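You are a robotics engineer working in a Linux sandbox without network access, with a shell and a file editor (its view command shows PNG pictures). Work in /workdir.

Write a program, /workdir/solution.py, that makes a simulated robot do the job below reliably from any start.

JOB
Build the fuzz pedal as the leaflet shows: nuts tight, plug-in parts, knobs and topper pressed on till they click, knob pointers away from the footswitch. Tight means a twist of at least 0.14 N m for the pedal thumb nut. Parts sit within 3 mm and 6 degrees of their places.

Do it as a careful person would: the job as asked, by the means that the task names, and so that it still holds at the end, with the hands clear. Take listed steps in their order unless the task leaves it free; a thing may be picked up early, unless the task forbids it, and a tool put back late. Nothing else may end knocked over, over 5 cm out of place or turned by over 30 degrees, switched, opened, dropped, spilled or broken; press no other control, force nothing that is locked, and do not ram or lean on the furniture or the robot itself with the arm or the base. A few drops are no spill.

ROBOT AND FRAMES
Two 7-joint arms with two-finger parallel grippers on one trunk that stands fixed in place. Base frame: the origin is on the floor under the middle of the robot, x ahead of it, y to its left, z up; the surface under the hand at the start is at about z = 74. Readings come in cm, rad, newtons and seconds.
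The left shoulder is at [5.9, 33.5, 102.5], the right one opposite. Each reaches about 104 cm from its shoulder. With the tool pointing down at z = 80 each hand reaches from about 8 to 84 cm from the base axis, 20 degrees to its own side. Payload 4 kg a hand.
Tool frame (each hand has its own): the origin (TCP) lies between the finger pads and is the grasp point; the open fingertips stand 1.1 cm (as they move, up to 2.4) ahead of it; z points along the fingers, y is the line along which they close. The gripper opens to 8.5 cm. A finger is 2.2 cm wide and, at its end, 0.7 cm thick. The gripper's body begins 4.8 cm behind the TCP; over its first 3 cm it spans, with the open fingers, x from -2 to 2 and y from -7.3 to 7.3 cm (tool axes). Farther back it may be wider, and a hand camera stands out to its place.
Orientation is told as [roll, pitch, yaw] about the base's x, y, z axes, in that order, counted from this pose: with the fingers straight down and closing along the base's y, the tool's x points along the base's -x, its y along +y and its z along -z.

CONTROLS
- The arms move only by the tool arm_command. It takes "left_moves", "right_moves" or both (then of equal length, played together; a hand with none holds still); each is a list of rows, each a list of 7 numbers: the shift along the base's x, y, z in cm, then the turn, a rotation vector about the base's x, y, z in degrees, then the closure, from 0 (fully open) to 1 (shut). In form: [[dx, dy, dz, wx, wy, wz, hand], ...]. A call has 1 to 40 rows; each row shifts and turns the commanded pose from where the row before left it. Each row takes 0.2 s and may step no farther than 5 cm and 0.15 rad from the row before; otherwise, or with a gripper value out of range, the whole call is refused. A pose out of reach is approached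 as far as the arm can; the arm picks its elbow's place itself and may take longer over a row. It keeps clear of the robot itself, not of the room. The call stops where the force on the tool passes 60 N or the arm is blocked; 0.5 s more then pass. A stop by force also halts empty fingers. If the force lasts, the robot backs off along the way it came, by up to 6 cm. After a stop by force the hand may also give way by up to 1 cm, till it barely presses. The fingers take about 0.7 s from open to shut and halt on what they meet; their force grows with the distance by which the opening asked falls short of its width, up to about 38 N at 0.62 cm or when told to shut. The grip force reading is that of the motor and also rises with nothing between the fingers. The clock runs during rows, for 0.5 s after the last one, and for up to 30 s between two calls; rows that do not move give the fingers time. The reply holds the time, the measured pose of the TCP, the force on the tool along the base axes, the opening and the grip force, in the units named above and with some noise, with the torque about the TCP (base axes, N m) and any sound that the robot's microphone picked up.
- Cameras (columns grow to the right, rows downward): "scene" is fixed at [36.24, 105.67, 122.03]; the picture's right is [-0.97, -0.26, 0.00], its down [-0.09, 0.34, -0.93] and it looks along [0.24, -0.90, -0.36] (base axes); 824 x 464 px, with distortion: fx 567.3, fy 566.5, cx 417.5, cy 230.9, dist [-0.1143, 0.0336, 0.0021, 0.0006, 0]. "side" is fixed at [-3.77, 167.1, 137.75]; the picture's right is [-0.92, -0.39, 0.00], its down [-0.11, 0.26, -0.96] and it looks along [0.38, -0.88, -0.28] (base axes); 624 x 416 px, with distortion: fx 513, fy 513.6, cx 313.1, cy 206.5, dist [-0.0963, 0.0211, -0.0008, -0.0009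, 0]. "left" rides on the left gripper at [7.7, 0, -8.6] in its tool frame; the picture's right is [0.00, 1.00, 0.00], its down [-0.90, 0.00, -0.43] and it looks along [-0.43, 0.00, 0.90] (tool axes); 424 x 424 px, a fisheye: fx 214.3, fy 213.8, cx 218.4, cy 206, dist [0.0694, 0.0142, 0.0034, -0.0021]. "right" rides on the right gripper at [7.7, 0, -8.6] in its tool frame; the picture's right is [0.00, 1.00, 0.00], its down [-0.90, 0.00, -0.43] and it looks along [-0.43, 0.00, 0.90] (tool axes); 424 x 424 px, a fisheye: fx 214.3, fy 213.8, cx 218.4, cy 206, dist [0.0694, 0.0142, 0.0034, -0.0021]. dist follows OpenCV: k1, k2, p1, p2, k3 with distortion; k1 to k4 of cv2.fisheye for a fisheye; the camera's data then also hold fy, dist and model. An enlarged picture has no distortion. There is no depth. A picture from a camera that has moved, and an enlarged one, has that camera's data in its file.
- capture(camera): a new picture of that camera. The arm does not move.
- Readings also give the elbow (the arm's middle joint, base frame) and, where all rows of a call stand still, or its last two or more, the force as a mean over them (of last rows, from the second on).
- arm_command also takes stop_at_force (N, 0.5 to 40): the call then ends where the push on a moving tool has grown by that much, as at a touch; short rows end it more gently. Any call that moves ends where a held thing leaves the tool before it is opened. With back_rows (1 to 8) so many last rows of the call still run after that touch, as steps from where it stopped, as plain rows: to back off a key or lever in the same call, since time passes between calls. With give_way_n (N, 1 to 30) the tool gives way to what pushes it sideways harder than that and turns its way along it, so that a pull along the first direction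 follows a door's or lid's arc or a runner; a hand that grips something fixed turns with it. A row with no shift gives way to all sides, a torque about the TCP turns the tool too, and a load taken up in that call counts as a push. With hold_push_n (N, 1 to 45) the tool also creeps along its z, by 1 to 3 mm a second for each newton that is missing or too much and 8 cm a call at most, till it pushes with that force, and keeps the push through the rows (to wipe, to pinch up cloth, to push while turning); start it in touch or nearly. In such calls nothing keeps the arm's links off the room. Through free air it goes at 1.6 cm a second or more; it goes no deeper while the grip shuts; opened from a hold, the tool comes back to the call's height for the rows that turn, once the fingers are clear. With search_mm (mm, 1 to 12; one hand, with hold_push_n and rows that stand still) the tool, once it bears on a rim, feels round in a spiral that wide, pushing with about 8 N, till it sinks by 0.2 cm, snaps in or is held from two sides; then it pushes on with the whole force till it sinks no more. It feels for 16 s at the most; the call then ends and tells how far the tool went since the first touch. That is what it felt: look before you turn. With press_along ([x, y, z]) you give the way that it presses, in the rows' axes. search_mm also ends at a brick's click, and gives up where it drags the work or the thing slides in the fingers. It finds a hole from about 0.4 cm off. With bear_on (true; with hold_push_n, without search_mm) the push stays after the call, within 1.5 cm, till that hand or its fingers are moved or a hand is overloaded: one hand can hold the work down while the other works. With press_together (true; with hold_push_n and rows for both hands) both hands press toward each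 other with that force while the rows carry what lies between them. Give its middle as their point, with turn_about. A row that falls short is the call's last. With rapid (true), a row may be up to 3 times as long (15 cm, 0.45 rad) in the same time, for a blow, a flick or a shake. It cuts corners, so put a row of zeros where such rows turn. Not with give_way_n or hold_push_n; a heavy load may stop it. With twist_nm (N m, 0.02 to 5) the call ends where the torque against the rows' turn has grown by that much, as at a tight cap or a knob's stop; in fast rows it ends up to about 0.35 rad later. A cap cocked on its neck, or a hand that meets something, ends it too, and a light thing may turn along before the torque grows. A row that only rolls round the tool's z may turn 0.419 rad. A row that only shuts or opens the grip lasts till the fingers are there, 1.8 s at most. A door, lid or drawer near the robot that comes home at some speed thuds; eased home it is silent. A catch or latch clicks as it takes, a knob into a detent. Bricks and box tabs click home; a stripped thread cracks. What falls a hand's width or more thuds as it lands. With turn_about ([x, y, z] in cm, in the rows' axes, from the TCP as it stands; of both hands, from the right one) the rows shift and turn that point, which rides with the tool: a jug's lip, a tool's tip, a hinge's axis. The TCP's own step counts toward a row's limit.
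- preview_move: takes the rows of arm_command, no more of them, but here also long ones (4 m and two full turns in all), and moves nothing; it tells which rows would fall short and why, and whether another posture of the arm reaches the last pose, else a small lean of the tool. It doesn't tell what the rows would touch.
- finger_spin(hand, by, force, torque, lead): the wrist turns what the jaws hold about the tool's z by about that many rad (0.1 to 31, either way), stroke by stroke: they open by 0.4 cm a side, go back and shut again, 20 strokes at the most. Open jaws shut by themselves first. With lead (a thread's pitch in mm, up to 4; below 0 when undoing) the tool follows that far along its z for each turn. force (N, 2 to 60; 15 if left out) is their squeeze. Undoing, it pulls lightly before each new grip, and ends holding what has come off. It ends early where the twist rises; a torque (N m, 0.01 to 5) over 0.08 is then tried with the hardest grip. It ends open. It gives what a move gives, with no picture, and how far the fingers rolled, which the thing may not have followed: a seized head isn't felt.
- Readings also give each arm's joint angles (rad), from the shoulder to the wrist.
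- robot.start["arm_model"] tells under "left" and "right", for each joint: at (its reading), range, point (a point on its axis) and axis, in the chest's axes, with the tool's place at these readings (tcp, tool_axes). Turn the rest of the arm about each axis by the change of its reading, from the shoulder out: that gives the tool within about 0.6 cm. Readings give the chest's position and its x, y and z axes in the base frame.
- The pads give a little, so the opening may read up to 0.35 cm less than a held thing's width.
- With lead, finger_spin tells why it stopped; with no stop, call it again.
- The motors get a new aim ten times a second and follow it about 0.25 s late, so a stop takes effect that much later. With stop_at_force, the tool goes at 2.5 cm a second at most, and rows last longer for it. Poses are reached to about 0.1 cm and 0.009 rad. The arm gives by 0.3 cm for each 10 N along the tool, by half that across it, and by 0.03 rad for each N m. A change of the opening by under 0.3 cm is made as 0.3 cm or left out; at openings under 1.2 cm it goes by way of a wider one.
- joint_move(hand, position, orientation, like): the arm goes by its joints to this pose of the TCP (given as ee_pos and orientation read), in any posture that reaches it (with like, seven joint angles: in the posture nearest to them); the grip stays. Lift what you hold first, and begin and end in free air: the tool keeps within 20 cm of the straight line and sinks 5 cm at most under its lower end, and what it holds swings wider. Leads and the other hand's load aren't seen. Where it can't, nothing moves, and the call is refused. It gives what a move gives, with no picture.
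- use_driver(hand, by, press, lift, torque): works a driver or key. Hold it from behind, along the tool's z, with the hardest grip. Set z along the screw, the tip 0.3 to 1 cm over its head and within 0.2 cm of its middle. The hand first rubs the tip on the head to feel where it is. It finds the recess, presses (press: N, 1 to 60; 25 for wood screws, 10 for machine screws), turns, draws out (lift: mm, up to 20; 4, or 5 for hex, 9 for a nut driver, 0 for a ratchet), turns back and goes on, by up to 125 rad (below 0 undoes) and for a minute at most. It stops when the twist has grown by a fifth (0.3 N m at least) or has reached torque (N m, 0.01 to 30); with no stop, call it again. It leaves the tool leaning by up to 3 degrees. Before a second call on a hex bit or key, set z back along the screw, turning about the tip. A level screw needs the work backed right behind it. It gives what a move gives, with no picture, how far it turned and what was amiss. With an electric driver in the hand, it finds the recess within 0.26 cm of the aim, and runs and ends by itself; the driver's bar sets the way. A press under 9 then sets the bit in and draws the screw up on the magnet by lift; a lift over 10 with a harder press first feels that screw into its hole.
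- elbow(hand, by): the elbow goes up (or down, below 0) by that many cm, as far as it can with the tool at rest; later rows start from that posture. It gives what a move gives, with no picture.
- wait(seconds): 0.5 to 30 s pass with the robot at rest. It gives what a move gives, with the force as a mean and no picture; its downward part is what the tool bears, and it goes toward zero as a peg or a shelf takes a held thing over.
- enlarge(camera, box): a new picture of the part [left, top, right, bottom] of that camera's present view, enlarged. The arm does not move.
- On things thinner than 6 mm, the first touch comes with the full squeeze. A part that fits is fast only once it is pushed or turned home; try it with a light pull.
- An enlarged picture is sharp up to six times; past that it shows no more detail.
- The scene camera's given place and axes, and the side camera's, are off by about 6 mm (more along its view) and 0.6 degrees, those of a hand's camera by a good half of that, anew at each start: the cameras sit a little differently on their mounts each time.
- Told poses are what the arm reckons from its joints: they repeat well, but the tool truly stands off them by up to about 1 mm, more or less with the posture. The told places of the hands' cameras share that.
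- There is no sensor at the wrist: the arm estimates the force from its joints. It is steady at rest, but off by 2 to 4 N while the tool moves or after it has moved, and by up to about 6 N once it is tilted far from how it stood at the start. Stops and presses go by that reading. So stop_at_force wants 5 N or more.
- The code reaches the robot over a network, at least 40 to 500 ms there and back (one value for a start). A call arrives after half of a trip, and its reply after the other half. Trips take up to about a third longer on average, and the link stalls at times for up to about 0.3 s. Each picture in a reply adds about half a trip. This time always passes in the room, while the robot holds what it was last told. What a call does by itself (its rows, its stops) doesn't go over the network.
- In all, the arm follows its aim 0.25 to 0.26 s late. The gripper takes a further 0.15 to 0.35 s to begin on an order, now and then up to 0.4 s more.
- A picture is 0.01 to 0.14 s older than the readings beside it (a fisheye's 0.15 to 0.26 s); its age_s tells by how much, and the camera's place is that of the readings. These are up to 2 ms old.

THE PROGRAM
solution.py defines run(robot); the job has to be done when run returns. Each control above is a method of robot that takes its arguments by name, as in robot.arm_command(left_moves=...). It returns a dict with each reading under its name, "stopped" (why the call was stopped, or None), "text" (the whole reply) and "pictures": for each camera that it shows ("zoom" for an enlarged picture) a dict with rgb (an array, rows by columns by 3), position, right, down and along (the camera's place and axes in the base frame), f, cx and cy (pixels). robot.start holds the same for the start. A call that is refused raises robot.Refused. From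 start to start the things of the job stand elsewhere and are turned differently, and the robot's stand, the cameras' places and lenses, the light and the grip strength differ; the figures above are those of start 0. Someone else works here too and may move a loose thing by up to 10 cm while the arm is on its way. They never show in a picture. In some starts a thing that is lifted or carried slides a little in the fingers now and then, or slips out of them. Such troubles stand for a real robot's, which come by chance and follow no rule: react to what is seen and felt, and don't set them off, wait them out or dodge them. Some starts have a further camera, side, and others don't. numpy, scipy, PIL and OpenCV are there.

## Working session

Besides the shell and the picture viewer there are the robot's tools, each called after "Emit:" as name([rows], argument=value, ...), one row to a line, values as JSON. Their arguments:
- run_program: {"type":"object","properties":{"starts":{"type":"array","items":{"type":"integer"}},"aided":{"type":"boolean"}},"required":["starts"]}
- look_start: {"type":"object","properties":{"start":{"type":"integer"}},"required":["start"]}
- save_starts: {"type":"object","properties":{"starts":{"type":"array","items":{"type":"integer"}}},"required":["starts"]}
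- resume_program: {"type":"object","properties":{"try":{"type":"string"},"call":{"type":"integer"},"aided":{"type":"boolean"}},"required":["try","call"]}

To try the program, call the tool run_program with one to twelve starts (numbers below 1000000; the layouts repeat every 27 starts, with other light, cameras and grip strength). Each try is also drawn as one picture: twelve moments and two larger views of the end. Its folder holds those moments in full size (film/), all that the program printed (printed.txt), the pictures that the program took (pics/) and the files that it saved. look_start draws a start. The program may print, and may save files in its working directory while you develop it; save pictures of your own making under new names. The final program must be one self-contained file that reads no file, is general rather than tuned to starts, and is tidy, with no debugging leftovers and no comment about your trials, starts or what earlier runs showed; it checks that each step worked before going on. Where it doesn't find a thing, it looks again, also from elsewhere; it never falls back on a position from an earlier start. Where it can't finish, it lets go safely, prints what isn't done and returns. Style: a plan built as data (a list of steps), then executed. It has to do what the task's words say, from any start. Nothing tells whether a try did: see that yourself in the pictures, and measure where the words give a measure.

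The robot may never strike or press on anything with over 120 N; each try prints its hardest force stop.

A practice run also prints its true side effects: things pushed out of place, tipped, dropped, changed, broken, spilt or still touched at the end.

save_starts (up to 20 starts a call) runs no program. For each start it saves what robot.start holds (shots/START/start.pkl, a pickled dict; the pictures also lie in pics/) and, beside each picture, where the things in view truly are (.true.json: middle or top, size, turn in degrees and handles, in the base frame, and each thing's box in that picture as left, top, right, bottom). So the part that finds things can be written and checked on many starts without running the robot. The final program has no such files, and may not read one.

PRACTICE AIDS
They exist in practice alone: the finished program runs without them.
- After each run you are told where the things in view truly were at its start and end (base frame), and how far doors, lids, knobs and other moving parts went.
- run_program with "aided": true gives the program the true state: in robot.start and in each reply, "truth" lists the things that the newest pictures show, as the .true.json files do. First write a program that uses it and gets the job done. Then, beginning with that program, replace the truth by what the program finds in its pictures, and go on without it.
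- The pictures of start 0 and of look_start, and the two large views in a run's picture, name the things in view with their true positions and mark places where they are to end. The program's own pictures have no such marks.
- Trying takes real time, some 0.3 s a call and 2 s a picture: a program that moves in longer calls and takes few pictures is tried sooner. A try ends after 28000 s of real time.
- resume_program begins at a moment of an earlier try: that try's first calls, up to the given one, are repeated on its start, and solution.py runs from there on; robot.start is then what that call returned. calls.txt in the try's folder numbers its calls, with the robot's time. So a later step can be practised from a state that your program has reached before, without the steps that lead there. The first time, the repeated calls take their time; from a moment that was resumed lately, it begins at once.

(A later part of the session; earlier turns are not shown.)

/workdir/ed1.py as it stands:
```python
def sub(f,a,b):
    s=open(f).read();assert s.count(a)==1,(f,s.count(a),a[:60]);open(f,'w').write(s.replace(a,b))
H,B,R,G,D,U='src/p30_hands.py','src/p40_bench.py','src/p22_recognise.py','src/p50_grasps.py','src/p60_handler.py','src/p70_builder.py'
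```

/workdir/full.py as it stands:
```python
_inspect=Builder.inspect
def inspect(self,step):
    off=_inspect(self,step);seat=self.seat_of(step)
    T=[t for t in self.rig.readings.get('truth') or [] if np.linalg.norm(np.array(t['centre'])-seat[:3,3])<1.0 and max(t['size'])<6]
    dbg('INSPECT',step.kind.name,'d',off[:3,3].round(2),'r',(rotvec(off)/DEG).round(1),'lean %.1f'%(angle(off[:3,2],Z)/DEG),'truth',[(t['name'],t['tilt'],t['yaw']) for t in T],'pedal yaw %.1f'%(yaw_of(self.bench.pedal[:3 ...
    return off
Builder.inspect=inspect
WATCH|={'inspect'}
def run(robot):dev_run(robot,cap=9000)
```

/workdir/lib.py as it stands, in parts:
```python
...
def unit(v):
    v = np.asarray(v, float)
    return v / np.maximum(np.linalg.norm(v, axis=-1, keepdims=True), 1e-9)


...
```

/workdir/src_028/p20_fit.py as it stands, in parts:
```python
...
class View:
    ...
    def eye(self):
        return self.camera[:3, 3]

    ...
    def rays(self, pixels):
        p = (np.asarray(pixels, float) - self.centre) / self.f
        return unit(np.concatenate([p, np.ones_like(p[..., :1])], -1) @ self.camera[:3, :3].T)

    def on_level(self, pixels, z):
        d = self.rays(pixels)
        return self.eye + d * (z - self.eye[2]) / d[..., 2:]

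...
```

```bash
cd /workdir; grep -n -B3 -A6 "on_level" src/*.py; sort -k3 -n mem.txt | tail -3; head -3 mem.txt; free -m
```

```text
src/p20_fit.py-24-        p = (np.asarray(pixels, float) - self.centre) / self.f
src/p20_fit.py-25-        return unit(np.concatenate([p, np.ones_like(p[..., :1])], -1) @ self.camera[:3, :3].T)
src/p20_fit.py-26-
src/p20_fit.py:27:    def on_level(self, pixels, z):
src/p20_fit.py-28-        d = self.rays(pixels)
src/p20_fit.py-29-        return self.eye + d * (z - self.eye[2]) / d[..., 2:]
src/p20_fit.py-30-
src/p20_fit.py-31-    def sample(self, pixels, image=None):
src/p20_fit.py-32-        grid = np.asarray(pixels, np.float32).reshape(len(pixels), -1, 2)
src/p20_fit.py-33-        out = cv2.remap(self.image if image is None else image, grid, None, cv2.INTER_LINEAR,
Mem:            3984        2478        1302          13         444        1506
Mem:            3984        2480        1330          13         414        1503
Mem:            3984        2490        1248          13         483        1494
01:43:18
Mem:            3984         334        3438          13         440        3649
  RSS %CPU CMD
               total        used        free      shared  buff/cache   available
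Mem:            3984         340        3684          13         168        3644
Swap:              0           0           0
```

```bash
cd /workdir; python3 - <<'EOF'
from ed1 import *
sub('src/p20_fit.py','''    def on_level(self, pixels, z):
        d = self.rays(pixels)
        return self.eye + d * (z - self.eye[2]) / d[..., 2:]

''','')
EOF
grep -n "\.rays(" src/*.py; grep -n on_level rec.py fv.py dv.py; echo 'def run(robot):dev_run(robot,cap=8400)' > full.py; python3 build.py rec.py full.py; cp -r src src_029; python3 -c "import ast;ast.parse(open('solution.py').read())"
```

```text
(no output)
```

```bash
cd /workdir; sed -n 1,40p src/p20_fit.py
```

```text
# ---------------------------------------------------------------------------- fitting shapes to pictures

class View:
    """An enlarged picture of a hand camera, with the poses of the camera and the tool."""

    def __init__(self, picture, camera, tool, opening):
        self.rgb, self.camera, self.tool, self.opening = picture["rgb"], camera, tool, opening
        self.f, self.centre = picture["f"], np.array([picture["cx"], picture["cy"]])
        self.size = np.array(self.rgb.shape[1::-1])
        self.image = cv2.GaussianBlur(np.sqrt(self.rgb.astype(np.float32) + 8) * 20, (0, 0), 0.9)
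        self.screens = [(gripper_shape(opening), tool)]
        self.edge_maps = {}

    @property
    def eye(self):
        return self.camera[:3, 3]

    def pixels(self, points):
        p = (points - self.eye) @ self.camera[:3, :3]
        return self.f * p[..., :2] / np.maximum(p[..., 2:], 0.1) + self.centre

    def rays(self, pixels):
        p = (np.asarray(pixels, float) - self.centre) / self.f
        return unit(np.concatenate([p, np.ones_like(p[..., :1])], -1) @ self.camera[:3, :3].T)

    def sample(self, pixels, image=None):
        grid = np.asarray(pixels, np.float32).reshape(len(pixels), -1, 2)
        out = cv2.remap(self.image if image is None else image, grid, None, cv2.INTER_LINEAR,
                        borderMode=cv2.BORDER_REPLICATE)
        return out.reshape(*pixels.shape[:-1], -1)

    def shows(self, points, margin=4):
        uv = self.pixels(points)
        seen = ((uv > margin) & (uv < self.size - margin)).all(-1)
        for shape, T in self.screens:
            back = inv(T)
            seen &= ~shape.hides(at(back, points), at(back, self.eye), 0.04)
        return seen
```

```bash
cd /workdir; python3 - <<'EOF'
from ed1 import *
sub('src/p20_fit.py','''    def rays(self, pixels):
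        p = (np.asarray(pixels, float) - self.centre) / self.f
        return unit(np.concatenate([p, np.ones_like(p[..., :1])], -1) @ self.camera[:3, :3].T)

''','')
EOF
grep -n "rays" src/*.py; python3 build.py rec.py full.py; rm -rf src_029; cp -r src src_029
```

```text
src/p24_survey.py:63:                rays = at(thing.pose, corners) - eye
src/p24_survey.py:64:                paint(chart, eye + rays * (self.level - eye[2]) / rays[:, 2:], 1)
```

Emit:
run_program(starts=[110,112,114,115,116,117,118,119,120,121,133,129], aided=true)

```text
start 110: the program ran to its end; ended at 2770 s after 1128 calls; force stops 0; side effects: none; picture: runs/029_start110/film.png
truly, at the start (base frame, cm): pedal base middle [72.5, -2.5, 78.3], turned -90.0 degrees; board spacer middle [62.5, 30.3, 75.7], turned -176.0 degrees; board spacer middle [74.5, 41.9, 74.6], turned 172.0 degrees; board spacer middle [57.5, 24.9, 75.7], turned -90.0 degrees; board spacer middle [61.6, 0.0, 75.7], turned -127.0 degrees; fuzz circuit board middle [74.0, 14.5, 78.3], turned -90.0 degrees; block battery middle [52.5, -27.0, 75.8], turned -135.0 degrees; pedal wall frame middle [74.4, -27.3, 77.1], turned 91.0 degrees; pedal face plate middle [74.0, 30.5, 77.3], turned -90.0 degrees; germanium transistor middle [60.8, 15.8, 75.6], turned 20.0 degrees; germanium transistor middle [59.0, 11.7, 75.6], turned 111.0 degrees; clipping module middle [56.3, -7.0, 75.7], turned -180.0 degrees; pedal thumb nut middle [59.5, 7.8, 75.7], turned 85.0 degrees; pedal thumb nut middle [65.2, -13.4, 75.7], turned 112.0 degrees; pedal thumb nut middle [55.9, 20.5, 75.7], turned -157.0 degrees; pedal thumb nut middle [62.0, 21.0, 75.7], turned 126.0 degrees
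truly, at the end (base frame, cm): pedal base middle [72.6, -2.2, 78.3], turned -90.0 degrees; board spacer middle [65.7, 2.8, 76.8], turned -95.0 degrees; board spacer middle [79.6, -7.3, 76.8], turned -67.0 degrees; board spacer middle [79.7, 2.7, 76.8], turned -94.0 degrees; fuzz circuit board middle [72.6, -2.3, 79.7], turned -90.0 degrees; block battery middle [70.0, -2.4, 78.5], turned -90.0 degrees; pedal wall frame middle [72.7, -2.4, 78.2], turned 90.0 degrees; pedal face plate middle [72.6, -2.2, 81.4], turned -90.0 degrees; clipping module middle [73.2, -2.3, 78.6], turned 90.0 degrees; pedal thumb nut middle [65.6, 2.8, 81.1], turned -81.0 degrees; pedal thumb nut middle [65.6, -7.2, 81.1], turned 101.0 degrees; pedal thumb nut middle [79.6, 2.7, 81.1], turned 101.0 degrees; pedal thumb nut middle [79.6, -7.3, 81.1], turned 25.0 degrees; pedal knob middle [76.2, 1.1, 81.6], turned -90.0 degrees; pedal knob middle [76.2, -2.3, 81.6], turned -91.0 degrees; pedal knob middle [69.0, 1.1, 81.4], turned 90.0 degrees
Trying to lay the wall frame: the wall frame is no longer where it was.
Trying to press the red knob: the left hand was stopped on its way: stopped in row 7 (left hand): the held thing left the tool; the commanded pose is now the measured one.
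Trying to press the red knob: the red knob does not sit in its seat.
Trying to press the red knob: the red knob does not click home.
Trying to press the red knob: the red knob does not sit in its seat.
Trying to press the red knob: the red knob does not click home.
Trying to press the red knob: the red knob does not sit in its seat.
Trying to press the red knob: the red knob does not click home.
Trying to press the red knob: the red knob does not click home.
FAILED 28 press the red knob
built

start 112: the program ran to its end; ended at 2751 s after 990 calls; force stops 0; side effects: none; picture: runs/029_start112/film.png
truly, at the start (base frame, cm): pedal base middle [72.5, 2.5, 78.3], turned -90.0 degrees; board spacer middle [63.2, 35.8, 75.7], turned 135.0 degrees; board spacer middle [63.7, 48.8, 74.6], turned -109.0 degrees; board spacer middle [59.1, 30.6, 75.7], turned 176.0 degrees; board spacer middle [62.6, 15.2, 75.7], turned 50.0 degrees; fuzz circuit board middle [74.0, 19.5, 78.3], turned -90.0 degrees; block battery middle [76.7, -28.6, 75.9], turned -98.0 degrees; pedal wall frame middle [73.5, -15.0, 77.1], turned -90.0 degrees; pedal face plate middle [74.0, 35.5, 77.3], turned -90.0 degrees; clipping module middle [51.9, -7.8, 74.7], turned 89.0 degrees; pedal thumb nut middle [63.2, 21.2, 75.7], turned 35.0 degrees; pedal thumb nut middle [57.3, 4.2, 75.7], turned 7.0 degrees; pedal thumb nut middle [53.1, 0.8, 75.7], turned 44.0 degrees; pedal thumb nut middle [57.3, 8.7, 75.7], turned -144.0 degrees; pedal knob middle [84.1, -2.1, 76.0], turned 147.0 degrees; pedal knob middle [64.9, -29.6, 76.0], turned -116.0 degrees
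truly, at the end (base frame, cm): pedal base middle [72.3, 2.5, 78.3], turned -90.0 degrees; board spacer middle [65.3, 7.4, 76.8], turned -172.0 degrees; board spacer middle [65.4, -2.5, 76.8], turned 78.0 degrees; board spacer middle [79.4, -2.5, 76.8], turned 166.0 degrees; board spacer middle [79.3, 7.5, 76.8], turned 6.0 degrees; fuzz circuit board middle [72.3, 2.5, 79.7], turned -90.0 degrees; block battery middle [69.8, 2.5, 78.5], turned -90.0 degrees; pedal wall frame middle [72.3, 2.5, 78.2], turned -90.0 degrees; pedal face plate middle [72.4, 2.5, 81.4], turned -90.0 degrees; clipping module middle [72.9, 2.5, 78.6], turned 90.0 degrees; pedal thumb nut middle [79.4, -2.5, 81.1], turned -111.0 degrees; pedal thumb nut middle [65.4, -2.6, 81.1], turned -116.0 degrees; pedal thumb nut middle [79.3, 7.5, 81.1], turned 59.0 degrees; pedal thumb nut middle [65.3, 7.4, 81.1], turned -151.0 degrees; pedal knob middle [75.9, 5.9, 81.6], turned -90.0 degrees; pedal knob middle [75.9, 2.5, 81.6], turned -90.0 degrees
Trying to screw the thumb nut: the left hand was stopped on its way: stopped in row 17 (left hand): the held thing left the tool; the commanded pose is now the measured one.
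Trying to press the topper: the topper is no longer where it was.
Trying to press the teal knob: the left hand was stopped on its way: stopped in row 8 (left hand): the held thing left the tool; the commanded pose is now the measured one.
built

start 114: the program ran to its end; ended at 2289 s after 835 calls; force stops 0; side effects: none; picture: runs/029_start114/film.png
truly, at the start (base frame, cm): pedal base middle [72.5, -12.5, 78.3], turned -90.0 degrees; board spacer middle [68.5, 36.0, 74.6], turned 179.0 degrees; board spacer middle [57.6, 29.7, 74.6], turned 110.0 degrees; board spacer middle [61.1, 15.0, 75.7], turned -54.0 degrees; board spacer middle [57.8, -6.4, 75.7], turned 91.0 degrees; fuzz circuit board middle [74.0, 4.5, 78.3], turned -90.0 degrees; block battery middle [57.8, -39.5, 75.9], turned -90.0 degrees; pedal wall frame middle [73.5, -30.0, 77.1], turned -90.0 degrees; pedal face plate middle [74.0, 20.5, 77.3], turned -90.0 degrees; germanium transistor middle [58.9, -17.3, 75.6], turned 98.0 degrees; clipping module middle [56.9, -33.6, 75.9], turned 0.0 degrees; pedal thumb nut middle [54.1, 8.9, 75.7], turned -46.0 degrees; pedal thumb nut middle [57.6, -10.4, 75.7], turned 96.0 degrees; pedal thumb nut middle [50.9, -18.7, 75.0], turned -95.0 degrees; pedal thumb nut middle [53.6, -4.1, 75.7], turned 16.0 degrees; pedal knob middle [84.4, -18.2, 76.0], turned -57.0 degrees
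truly, at the end (base frame, cm): pedal base middle [72.4, -12.3, 78.3], turned -89.0 degrees; board spacer middle [65.5, -17.4, 76.8], turned 142.0 degrees; board spacer middle [65.4, -7.4, 76.8], turned 27.0 degrees; board spacer middle [79.5, -17.2, 76.8], turned -56.0 degrees; board spacer middle [79.4, -7.2, 76.8], turned 23.0 degrees; fuzz circuit board middle [72.4, -12.3, 79.7], turned -89.0 degrees; block battery middle [69.9, -12.3, 78.4], turned -89.0 degrees; pedal wall frame middle [72.4, -12.2, 78.2], turned -89.0 degrees; pedal face plate middle [72.5, -12.4, 81.5], turned -89.0 degrees; clipping module middle [73.0, -12.2, 78.6], turned 91.0 degrees; pedal thumb nut middle [79.4, -7.3, 81.2], turned 7.0 degrees; pedal thumb nut middle [65.5, -17.4, 81.1], turned 82.0 degrees; pedal thumb nut middle [79.5, -17.3, 81.1], turned 26.0 degrees; pedal thumb nut middle [65.4, -7.4, 81.2], turned 122.0 degrees; pedal knob middle [76.0, -8.9, 81.6], turned -89.0 degrees; pedal knob middle [76.0, -12.3, 81.6], turned -90.0 degrees
built

start 115: the program ran to its end; ended at 2676 s after 931 calls; force stops 0; side effects: none; picture: runs/029_start115/film.png
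truly, at the start (base frame, cm): pedal base middle [72.5, -2.5, 78.3], turned -90.0 degrees; board spacer middle [74.7, 43.7, 74.6], turned 22.0 degrees; board spacer middle [64.8, 44.1, 74.6], turned 57.0 degrees; board spacer middle [60.1, 26.1, 75.7], turned -63.0 degrees; board spacer middle [61.7, 16.6, 75.7], turned -70.0 degrees; fuzz circuit board middle [74.0, 14.5, 78.3], turned -90.0 degrees; block battery middle [51.3, -26.7, 75.3], turned -90.0 degrees; pedal wall frame middle [73.5, -20.0, 77.1], turned -90.0 degrees; pedal face plate middle [74.0, 30.5, 77.3], turned -90.0 degrees; clipping module middle [54.2, 7.4, 75.7], turned 54.0 degrees; pedal thumb nut middle [52.0, 23.8, 74.8], turned 63.0 degrees; pedal thumb nut middle [61.3, -14.2, 75.7], turned -9.0 degrees; pedal thumb nut middle [51.9, -0.8, 75.0], turned 89.0 degrees; pedal thumb nut middle [58.9, 4.6, 75.7], turned -6.0 degrees; pedal knob middle [86.3, -24.4, 74.9], turned 105.0 degrees; pedal knob middle [60.7, -37.3, 76.0], turned 81.0 degrees
truly, at the end (base frame, cm): pedal base middle [72.4, -2.3, 78.3], turned -90.0 degrees; board spacer middle [65.4, 2.7, 76.8], turned -46.0 degrees; board spacer middle [65.5, -7.3, 76.8], turned 9.0 degrees; board spacer middle [79.5, -7.2, 76.8], turned -79.0 degrees; board spacer middle [79.4, 2.8, 76.8], turned -14.0 degrees; fuzz circuit board middle [72.4, -2.3, 79.7], turned -90.0 degrees; block battery middle [69.9, -2.4, 78.4], turned 90.0 degrees; pedal wall frame middle [72.4, -2.3, 78.2], turned -90.0 degrees; pedal face plate middle [72.4, -2.3, 81.4], turned -90.0 degrees; clipping module middle [73.0, -2.3, 78.6], turned 90.0 degrees; pedal thumb nut middle [79.3, 2.8, 81.1], turned -127.0 degrees; pedal thumb nut middle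 [65.3, 2.7, 81.1], turned -124.0 degrees; pedal thumb nut middle [79.4, -7.2, 81.1], turned -61.0 degrees; pedal thumb nut middle [65.4, -7.3, 81.1], turned -53.0 degrees; pedal knob middle [76.0, 1.1, 81.6], turned -90.0 degrees; pedal knob middle [76.0, -2.3, 81.6], turned -90.0 degrees
Trying to lay the spacer: the spacer did not come up: stopped in row 3 (right hand): the held thing left the tool; the commanded pose is now the measured one.
built

start 116: the program ran to its end; ended at 2657 s after 892 calls; force stops 0; side effects: none; picture: runs/029_start116/film.png
truly, at the start (base frame, cm): pedal base middle [72.5, -7.5, 78.3], turned -90.0 degrees; board spacer middle [60.9, 26.0, 75.7], turned 53.0 degrees; board spacer middle [67.2, 39.9, 74.6], turned -101.0 degrees; board spacer middle [53.3, 20.6, 75.7], turned 15.0 degrees; board spacer middle [51.6, -7.4, 74.6], turned 89.0 degrees; fuzz circuit board middle [74.0, 9.5, 78.3], turned -90.0 degrees; block battery middle [56.4, -31.1, 75.9], turned -6.0 degrees; pedal wall frame middle [73.5, -25.0, 77.1], turned -90.0 degrees; pedal face plate middle [74.0, 25.5, 77.3], turned -90.0 degrees; germanium transistor middle [52.3, -1.1, 74.8], turned -177.0 degrees; germanium transistor middle [61.3, -14.7, 75.6], turned -171.0 degrees; clipping module middle [51.5, -23.8, 75.1], turned 122.0 degrees; pedal thumb nut middle [54.8, 16.0, 75.7], turned 148.0 degrees; pedal thumb nut middle [57.2, 11.6, 75.7], turned 117.0 degrees; pedal thumb nut middle [53.6, -15.9, 75.7], turned 40.0 degrees; pedal thumb nut middle [61.2, -9.4, 75.7], turned 171.0 degrees
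truly, at the end (base frame, cm): pedal base middle [72.8, -7.4, 78.3], turned -89.0 degrees; board spacer middle [65.8, -2.5, 76.8], turned -53.0 degrees; board spacer middle [65.9, -12.5, 76.8], turned 158.0 degrees; board spacer middle [79.9, -12.3, 76.8], turned 62.0 degrees; board spacer middle [79.8, -2.3, 76.8], turned -95.0 degrees; fuzz circuit board middle [72.8, -7.3, 79.7], turned -89.0 degrees; block battery middle [70.3, -7.3, 78.4], turned -89.0 degrees; pedal wall frame middle [72.9, -7.3, 78.2], turned -89.0 degrees; pedal face plate middle [72.8, -7.4, 81.4], turned -89.0 degrees; germanium transistor middle [73.5, -11.5, 78.6], turned -153.0 degrees; germanium transistor middle [73.4, -3.1, 78.5], turned -176.0 degrees; clipping module middle [73.4, -7.3, 78.6], turned 91.0 degrees; pedal thumb nut middle [79.7, -2.3, 81.1], turned 176.0 degrees; pedal thumb nut middle [79.9, -12.3, 81.1], turned 156.0 degrees; pedal thumb nut middle [65.7, -2.5, 81.1], turned 80.0 degrees; pedal thumb nut middle [65.9, -12.5, 81.1], turned 78.0 degrees
Trying to press the topper: the topper is no longer where it was.
built

start 117: the program ran to its end; ended at 2407 s after 864 calls; force stops 0; side effects: none; picture: runs/029_start117/film.png
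truly, at the start (base frame, cm): pedal base middle [72.5, -7.5, 78.3], turned -90.0 degrees; board spacer middle [71.2, 41.2, 74.6], turned 22.0 degrees; board spacer middle [73.6, 37.3, 74.6], turned 158.0 degrees; board spacer middle [53.6, 23.1, 75.7], turned -152.0 degrees; board spacer middle [61.1, -11.4, 75.7], turned -122.0 degrees; fuzz circuit board middle [74.0, 9.5, 78.3], turned -90.0 degrees; block battery middle [56.1, -31.0, 75.9], turned -91.0 degrees; pedal wall frame middle [73.5, -25.0, 77.1], turned -90.0 degrees; pedal face plate middle [74.0, 25.5, 77.3], turned -90.0 degrees; clipping module middle [52.2, -11.9, 75.2], turned -180.0 degrees; pedal thumb nut middle [57.2, 0.0, 75.7], turned 1.0 degrees; pedal thumb nut middle [60.4, -22.0, 75.7], turned -9.0 degrees; pedal thumb nut middle [52.0, 2.1, 74.8], turned 62.0 degrees; pedal thumb nut middle [56.4, -4.6, 75.7], turned 108.0 degrees; pedal knob middle [88.7, -34.7, 74.9], turned 166.0 degrees; pedal knob middle [65.3, -45.1, 75.0], turned -170.0 degrees
truly, at the end (base frame, cm): pedal base middle [72.8, -7.5, 78.3], turned -90.0 degrees; board spacer middle [65.9, -12.6, 76.8], turned -129.0 degrees; board spacer middle [65.8, -2.5, 76.8], turned 69.0 degrees; board spacer middle [79.9, -12.5, 76.8], turned -117.0 degrees; board spacer middle [79.8, -2.4, 76.8], turned -39.0 degrees; fuzz circuit board middle [72.8, -7.5, 79.7], turned -90.0 degrees; block battery middle [70.3, -7.4, 78.4], turned -90.0 degrees; pedal wall frame middle [72.8, -7.6, 78.2], turned -90.0 degrees; pedal face plate middle [72.7, -7.5, 81.4], turned -90.0 degrees; clipping module middle [73.4, -7.5, 78.6], turned 90.0 degrees; pedal thumb nut middle [65.8, -2.5, 81.1], turned -12.0 degrees; pedal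 thumb nut middle [79.8, -12.5, 81.1], turned -117.0 degrees; pedal thumb nut middle [79.8, -2.5, 81.1], turned 81.0 degrees; pedal thumb nut middle [65.8, -12.5, 81.1], turned 107.0 degrees; pedal knob middle [76.4, -4.1, 81.6], turned -90.0 degrees; pedal knob middle [76.4, -7.5, 81.6], turned -89.0 degrees
built

start 118: the program ran to its end; ended at 2374 s after 832 calls; force stops 0; side effects: none; picture: runs/029_start118/film.png
truly, at the start (base frame, cm): pedal base middle [72.5, -7.5, 78.3], turned -90.0 degrees; board spacer middle [57.2, 41.1, 74.6], turned 12.0 degrees; board spacer middle [54.1, 30.1, 75.7], turned -146.0 degrees; board spacer middle [53.6, 21.8, 75.7], turned -30.0 degrees; board spacer middle [61.2, -1.4, 75.7], turned -18.0 degrees; fuzz circuit board middle [74.0, 9.5, 78.3], turned -90.0 degrees; block battery middle [53.2, -22.9, 75.9], turned 75.0 degrees; pedal wall frame middle [76.3, -26.2, 77.1], turned 100.0 degrees; pedal face plate middle [74.0, 25.5, 77.3], turned -90.0 degrees; clipping module middle [52.2, -7.7, 75.3], turned -126.0 degrees; pedal thumb nut middle [62.2, 7.0, 75.7], turned -154.0 degrees; pedal thumb nut middle [56.7, 7.5, 75.7], turned -61.0 degrees; pedal thumb nut middle [57.8, 16.5, 75.7], turned 47.0 degrees; pedal thumb nut middle [54.3, -29.0, 75.7], turned 50.0 degrees; pedal knob middle [75.5, -38.0, 76.0], turned -50.0 degrees; pedal knob middle [64.9, -44.9, 74.9], turned 144.0 degrees
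truly, at the end (base frame, cm): pedal base middle [72.4, -7.4, 78.3], turned -89.0 degrees; board spacer middle [65.5, -12.5, 76.8], turned -23.0 degrees; board spacer middle [65.4, -2.5, 76.8], turned -118.0 degrees; board spacer middle [79.6, -12.3, 76.8], turned -23.0 degrees; board spacer middle [79.4, -2.3, 76.8], turned -11.0 degrees; fuzz circuit board middle [72.5, -7.4, 79.7], turned -89.0 degrees; block battery middle [70.0, -7.4, 78.4], turned 91.0 degrees; pedal wall frame middle [72.4, -7.5, 78.2], turned 91.0 degrees; pedal face plate middle [72.4, -7.4, 81.4], turned -89.0 degrees; clipping module middle [73.1, -7.4, 78.6], turned 91.0 degrees; pedal thumb nut middle [65.5, -12.5, 81.1], turned -159.0 degrees; pedal thumb nut middle [65.3, -2.5, 81.1], turned 175.0 degrees; pedal thumb nut middle [79.3, -2.3, 81.1], turned -47.0 degrees; pedal thumb nut middle [79.5, -12.3, 81.1], turned -120.0 degrees; pedal knob middle [76.0, -3.9, 81.6], turned -89.0 degrees; pedal knob middle [76.1, -7.3, 81.6], turned -89.0 degrees
Trying to screw the thumb nut: the nut did not come tight on the face plate.
built

start 119: the program ran to its end; ended at 2582 s after 871 calls; force stops 0; side effects: none; picture: runs/029_start119/film.png
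truly, at the start (base frame, cm): pedal base middle [72.5, -2.5, 78.3], turned -90.0 degrees; board spacer middle [54.8, 43.7, 74.6], turned 82.0 degrees; board spacer middle [67.1, 44.9, 74.6], turned 141.0 degrees; board spacer middle [52.0, 29.0, 74.6], turned -95.0 degrees; board spacer middle [55.4, 10.8, 75.7], turned -18.0 degrees; fuzz circuit board middle [74.0, 14.5, 78.3], turned -90.0 degrees; block battery middle [52.2, -10.3, 75.7], turned -62.0 degrees; pedal wall frame middle [73.5, -20.0, 77.1], turned -90.0 degrees; pedal face plate middle [74.0, 30.5, 77.3], turned -90.0 degrees; germanium transistor middle [56.2, 6.5, 75.6], turned 152.0 degrees; germanium transistor middle [61.9, -6.7, 75.6], turned 118.0 degrees; clipping module middle [51.2, -6.1, 74.6], turned 115.0 degrees; pedal thumb nut middle [62.8, 7.1, 75.7], turned 42.0 degrees; pedal thumb nut middle [50.2, -20.5, 74.6], turned -9.0 degrees; pedal thumb nut middle [53.1, 3.2, 75.7], turned -82.0 degrees; pedal thumb nut middle [60.9, -0.6, 75.7], turned 146.0 degrees
truly, at the end (base frame, cm): pedal base middle [72.4, -2.4, 78.3], turned -90.0 degrees; board spacer middle [65.4, -7.4, 76.8], turned 38.0 degrees; board spacer middle [65.4, 2.6, 76.8], turned -114.0 degrees; board spacer middle [79.4, -7.3, 76.8], turned 22.0 degrees; board spacer middle [79.4, 2.7, 76.8], turned -32.0 degrees; fuzz circuit board middle [72.4, -2.3, 79.7], turned -90.0 degrees; block battery middle [69.9, -2.3, 78.4], turned 90.0 degrees; pedal wall frame middle [72.4, -2.4, 78.2], turned -90.0 degrees; pedal face plate middle [72.4, -2.3, 81.4], turned -90.0 degrees; germanium transistor middle [73.0, -6.5, 78.6], turned -117.0 degrees; clipping module middle [73.0, -2.4, 78.6], turned -90.0 degrees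; pedal thumb nut middle [65.4, 2.6, 81.1], turned -31.0 degrees; pedal thumb nut middle [79.4, -7.4, 81.1], turned 159.0 degrees; pedal thumb nut middle [79.4, 2.6, 81.1], turned -152.0 degrees; pedal thumb nut middle [65.4, -7.4, 81.1], turned -158.0 degrees; pedal knob middle [76.0, 1.1, 81.6], turned -90.0 degrees
built

start 120: the program ran to its end; ended at 2532 s after 1048 calls; force stops 0; side effects: none; picture: runs/029_start120/film.png
truly, at the start (base frame, cm): pedal base middle [72.5, -7.5, 78.3], turned -90.0 degrees; board spacer middle [53.3, 33.7, 74.6], turned 104.0 degrees; board spacer middle [63.3, 34.0, 74.6], turned -76.0 degrees; board spacer middle [52.0, 19.6, 74.6], turned 4.0 degrees; board spacer middle [58.2, 5.3, 75.7], turned 148.0 degrees; fuzz circuit board middle [74.0, 9.5, 78.3], turned -90.0 degrees; block battery middle [53.2, -19.5, 75.9], turned -91.0 degrees; pedal wall frame middle [73.5, -25.0, 77.1], turned -90.0 degrees; pedal face plate middle [74.0, 25.5, 77.3], turned -90.0 degrees; clipping module middle [78.1, -41.6, 75.7], turned 168.0 degrees; pedal thumb nut middle [62.3, 12.4, 75.7], turned -151.0 degrees; pedal thumb nut middle [62.9, 1.7, 75.7], turned -79.0 degrees; pedal thumb nut middle [57.9, 10.4, 75.7], turned 138.0 degrees; pedal thumb nut middle [50.3, -12.8, 74.6], turned -70.0 degrees; pedal knob middle [86.8, -36.7, 74.9], turned 129.0 degrees; pedal knob middle [58.1, -45.2, 74.9], turned -47.0 degrees
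truly, at the end (base frame, cm): pedal base middle [72.6, -7.2, 78.3], turned -90.0 degrees; board spacer middle [65.7, -12.2, 76.8], turned -42.0 degrees; board spacer middle [79.7, -12.2, 76.8], turned 49.0 degrees; board spacer middle [79.6, -2.2, 76.8], turned 85.0 degrees; fuzz circuit board middle [72.6, -7.2, 79.7], turned -90.0 degrees; block battery middle [70.1, -7.2, 78.4], turned -90.0 degrees; pedal wall frame middle [72.7, -7.3, 78.2], turned -90.0 degrees; pedal face plate middle [72.6, -7.2, 81.5], turned -90.0 degrees; clipping module middle [73.2, -7.2, 78.6], turned 90.0 degrees; pedal thumb nut middle [65.6, -2.3, 81.2], turned -72.0 degrees; pedal thumb nut middle [65.6, -12.3, 81.2], turned -66.0 degrees; pedal thumb nut middle [66.3, 6.9, 75.7], turned 133.0 degrees; pedal thumb nut middle [79.6, -12.2, 81.1], turned 70.0 degrees; pedal knob middle [76.2, -3.8, 81.6], turned -89.0 degrees; pedal knob middle [76.2, -7.2, 81.6], turned -90.0 degrees; pedal knob middle [76.3, -10.6, 81.6], turned -90.0 degrees
Trying to screw the thumb nut: the thumb nut is no longer where it was.
Trying to screw the thumb nut: there is no way to take hold of the thumb nut.
Trying to screw the thumb nut: there is no way to take hold of the thumb nut.
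Trying to screw the thumb nut: there is no way to take hold of the thumb nut.
Trying to screw the thumb nut: there is no way to take hold of the thumb nut.
Trying to screw the thumb nut: there is no way to take hold of the thumb nut.
Trying to screw the thumb nut: there is no way to take hold of the thumb nut.
Trying to screw the thumb nut: there is no way to take hold of the thumb nut.
Trying to screw the thumb nut: there is no way to take hold of the thumb nut.
FAILED 20 screw the thumb nut
built

start 121: the program ran to its end; ended at 2335 s after 791 calls; force stops 0; side effects: none; picture: runs/029_start121/film.png
truly, at the start (base frame, cm): pedal base middle [72.5, -12.5, 78.3], turned -90.0 degrees; board spacer middle [60.6, 39.2, 74.6], turned -35.0 degrees; board spacer middle [57.7, 32.1, 74.6], turned 86.0 degrees; board spacer middle [57.5, 14.9, 75.7], turned -90.0 degrees; board spacer middle [60.8, -7.8, 75.7], turned -16.0 degrees; fuzz circuit board middle [74.0, 4.5, 78.3], turned -90.0 degrees; block battery middle [50.3, -35.5, 75.3], turned 80.0 degrees; pedal wall frame middle [73.5, -30.0, 77.1], turned -90.0 degrees; pedal face plate middle [74.0, 20.5, 77.3], turned -90.0 degrees; germanium transistor middle [61.7, 1.9, 75.6], turned -10.0 degrees; clipping module middle [59.3, -22.8, 75.9], turned 75.0 degrees; pedal thumb nut middle [53.6, -8.5, 75.7], turned -73.0 degrees; pedal thumb nut middle [54.6, 0.2, 75.7], turned 7.0 degrees; pedal thumb nut middle [54.0, -22.8, 75.7], turned -16.0 degrees; pedal thumb nut middle [56.0, -16.7, 75.7], turned 95.0 degrees; pedal knob middle [86.3, -35.5, 75.3], turned 137.0 degrees
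truly, at the end (base frame, cm): pedal base middle [72.4, -12.5, 78.3], turned -89.0 degrees; board spacer middle [65.5, -17.5, 76.8], turned -123.0 degrees; board spacer middle [65.3, -7.6, 76.8], turned 55.0 degrees; board spacer middle [79.4, -17.4, 76.8], turned -163.0 degrees; board spacer middle [79.3, -7.4, 76.8], turned -9.0 degrees; fuzz circuit board middle [72.4, -12.4, 79.7], turned -89.0 degrees; block battery middle [69.9, -12.4, 78.4], turned -89.0 degrees; pedal wall frame middle [72.4, -12.3, 78.2], turned -89.0 degrees; pedal face plate middle [72.4, -12.4, 81.4], turned -89.0 degrees; clipping module middle [73.0, -12.4, 78.6], turned 91.0 degrees; pedal thumb nut middle [65.3, -7.5, 81.1], turned 156.0 degrees; pedal thumb nut middle [79.3, -7.4, 81.1], turned -102.0 degrees; pedal thumb nut middle [79.4, -17.4, 81.1], turned 17.0 degrees; pedal thumb nut middle [65.4, -17.5, 81.1], turned -23.0 degrees; pedal knob middle [76.0, -9.0, 81.6], turned -89.0 degrees; pedal knob middle [76.0, -12.4, 81.6], turned -89.0 degrees
Trying to screw the thumb nut: the fingers met something on their way to the thumb nut.
built

start 133: the program ran to its end; ended at 2738 s after 865 calls; force stops 0; side effects: none; picture: runs/029_start133/film.png
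truly, at the start (base frame, cm): pedal base middle [72.5, -12.5, 78.3], turned -90.0 degrees; board spacer middle [55.5, 27.0, 75.7], turned -144.0 degrees; board spacer middle [61.7, 27.7, 75.7], turned -20.0 degrees; board spacer middle [56.5, 16.7, 75.7], turned -33.0 degrees; board spacer middle [61.9, -7.3, 75.7], turned -16.0 degrees; fuzz circuit board middle [74.0, 4.5, 78.3], turned -90.0 degrees; block battery middle [55.8, -36.8, 75.9], turned -168.0 degrees; pedal wall frame middle [73.5, -30.0, 77.1], turned -90.0 degrees; pedal face plate middle [74.0, 20.5, 77.3], turned -90.0 degrees; germanium transistor middle [61.9, -1.0, 75.6], turned -144.0 degrees; clipping module middle [70.2, -39.6, 75.7], turned -20.0 degrees; pedal thumb nut middle [59.1, -13.2, 75.7], turned -14.0 degrees; pedal thumb nut middle [53.5, -22.0, 75.7], turned 61.0 degrees; pedal thumb nut middle [53.3, 11.4, 75.7], turned 156.0 degrees; pedal thumb nut middle [52.1, -27.7, 74.8], turned -69.0 degrees; pedal knob middle [75.5, -43.0, 76.0], turned -50.0 degrees
truly, at the end (base frame, cm): pedal base middle [72.5, -12.4, 78.3], turned -89.0 degrees; board spacer middle [65.5, -17.4, 76.8], turned -89.0 degrees; board spacer middle [65.5, -7.4, 76.8], turned -122.0 degrees; board spacer middle [79.6, -17.3, 76.8], turned 17.0 degrees; fuzz circuit board middle [72.5, -12.4, 79.7], turned -89.0 degrees; block battery middle [70.0, -12.3, 78.4], turned 91.0 degrees; pedal wall frame middle [72.6, -12.5, 78.2], turned -89.0 degrees; pedal face plate middle [72.5, -12.4, 81.4], turned -89.0 degrees; pedal thumb nut middle [65.5, -17.5, 81.1], turned -19.0 degrees; pedal thumb nut middle [65.4, -7.5, 81.1], turned 51.0 degrees; pedal thumb nut middle [79.4, -7.3, 81.1], turned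 -98.0 degrees; pedal thumb nut middle [79.5, -17.3, 81.1], turned 42.0 degrees; pedal knob middle [76.1, -8.9, 81.6], turned -89.0 degrees; pedal knob middle [76.1, -12.3, 81.6], turned -89.0 degrees; pedal knob middle [76.2, -15.7, 81.6], turned -89.0 degrees; footswitch topper middle [66.7, -12.5, 82.0], turned -90.0 degrees
Trying to lay the spacer: the fingers did not get the spacer.
built

start 129: the program ran to its end; ended at 2207 s after 785 calls; force stops 0; side effects: none; picture: runs/029_start129/film.png
truly, at the start (base frame, cm): pedal base middle [72.5, -2.5, 78.3], turned -90.0 degrees; board spacer middle [55.2, 33.3, 75.7], turned 93.0 degrees; board spacer middle [52.6, 38.8, 74.6], turned 132.0 degrees; board spacer middle [58.1, 28.1, 75.7], turned -52.0 degrees; board spacer middle [53.6, 3.0, 75.7], turned 154.0 degrees; fuzz circuit board middle [74.0, 14.5, 78.3], turned -90.0 degrees; block battery middle [75.6, -34.9, 75.9], turned -123.0 degrees; pedal wall frame middle [73.5, -20.0, 77.1], turned -90.0 degrees; pedal face plate middle [74.0, 30.5, 77.3], turned -90.0 degrees; germanium transistor middle [53.8, -3.2, 75.6], turned -57.0 degrees; germanium transistor middle [52.9, 6.4, 75.6], turned 85.0 degrees; clipping module middle [56.6, 9.2, 75.7], turned -124.0 degrees; pedal thumb nut middle [53.8, -9.1, 75.7], turned -89.0 degrees; pedal thumb nut middle [60.7, 4.3, 75.7], turned 43.0 degrees; pedal thumb nut middle [60.8, 23.3, 75.7], turned 11.0 degrees; pedal thumb nut middle [54.4, -20.9, 75.7], turned 130.0 degrees
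truly, at the end (base frame, cm): pedal base middle [72.4, -2.3, 78.3], turned -90.0 degrees; board spacer middle [65.3, 2.8, 76.8], turned 24.0 degrees; board spacer middle [65.4, -7.2, 76.8], turned 41.0 degrees; board spacer middle [79.3, -7.3, 76.8], turned -108.0 degrees; board spacer middle [79.4, 2.7, 76.8], turned 104.0 degrees; fuzz circuit board middle [72.4, -2.2, 79.7], turned -90.0 degrees; block battery middle [69.9, -2.2, 78.4], turned -90.0 degrees; pedal wall frame middle [72.5, -2.3, 78.2], turned -90.0 degrees; pedal face plate middle [72.3, -2.2, 81.4], turned -90.0 degrees; germanium transistor middle [73.0, 2.0, 78.6], turned 74.0 degrees; germanium transistor middle [73.0, -6.4, 78.6], turned -130.0 degrees; clipping module middle [73.0, -2.3, 78.6], turned 90.0 degrees; pedal thumb nut middle [65.3, 2.7, 81.1], turned -92.0 degrees; pedal thumb nut middle [65.4, -7.3, 81.1], turned -29.0 degrees; pedal thumb nut middle [79.3, 2.7, 81.1], turned -67.0 degrees; pedal thumb nut middle [79.4, -7.3, 81.1], turned -104.0 degrees
built
```

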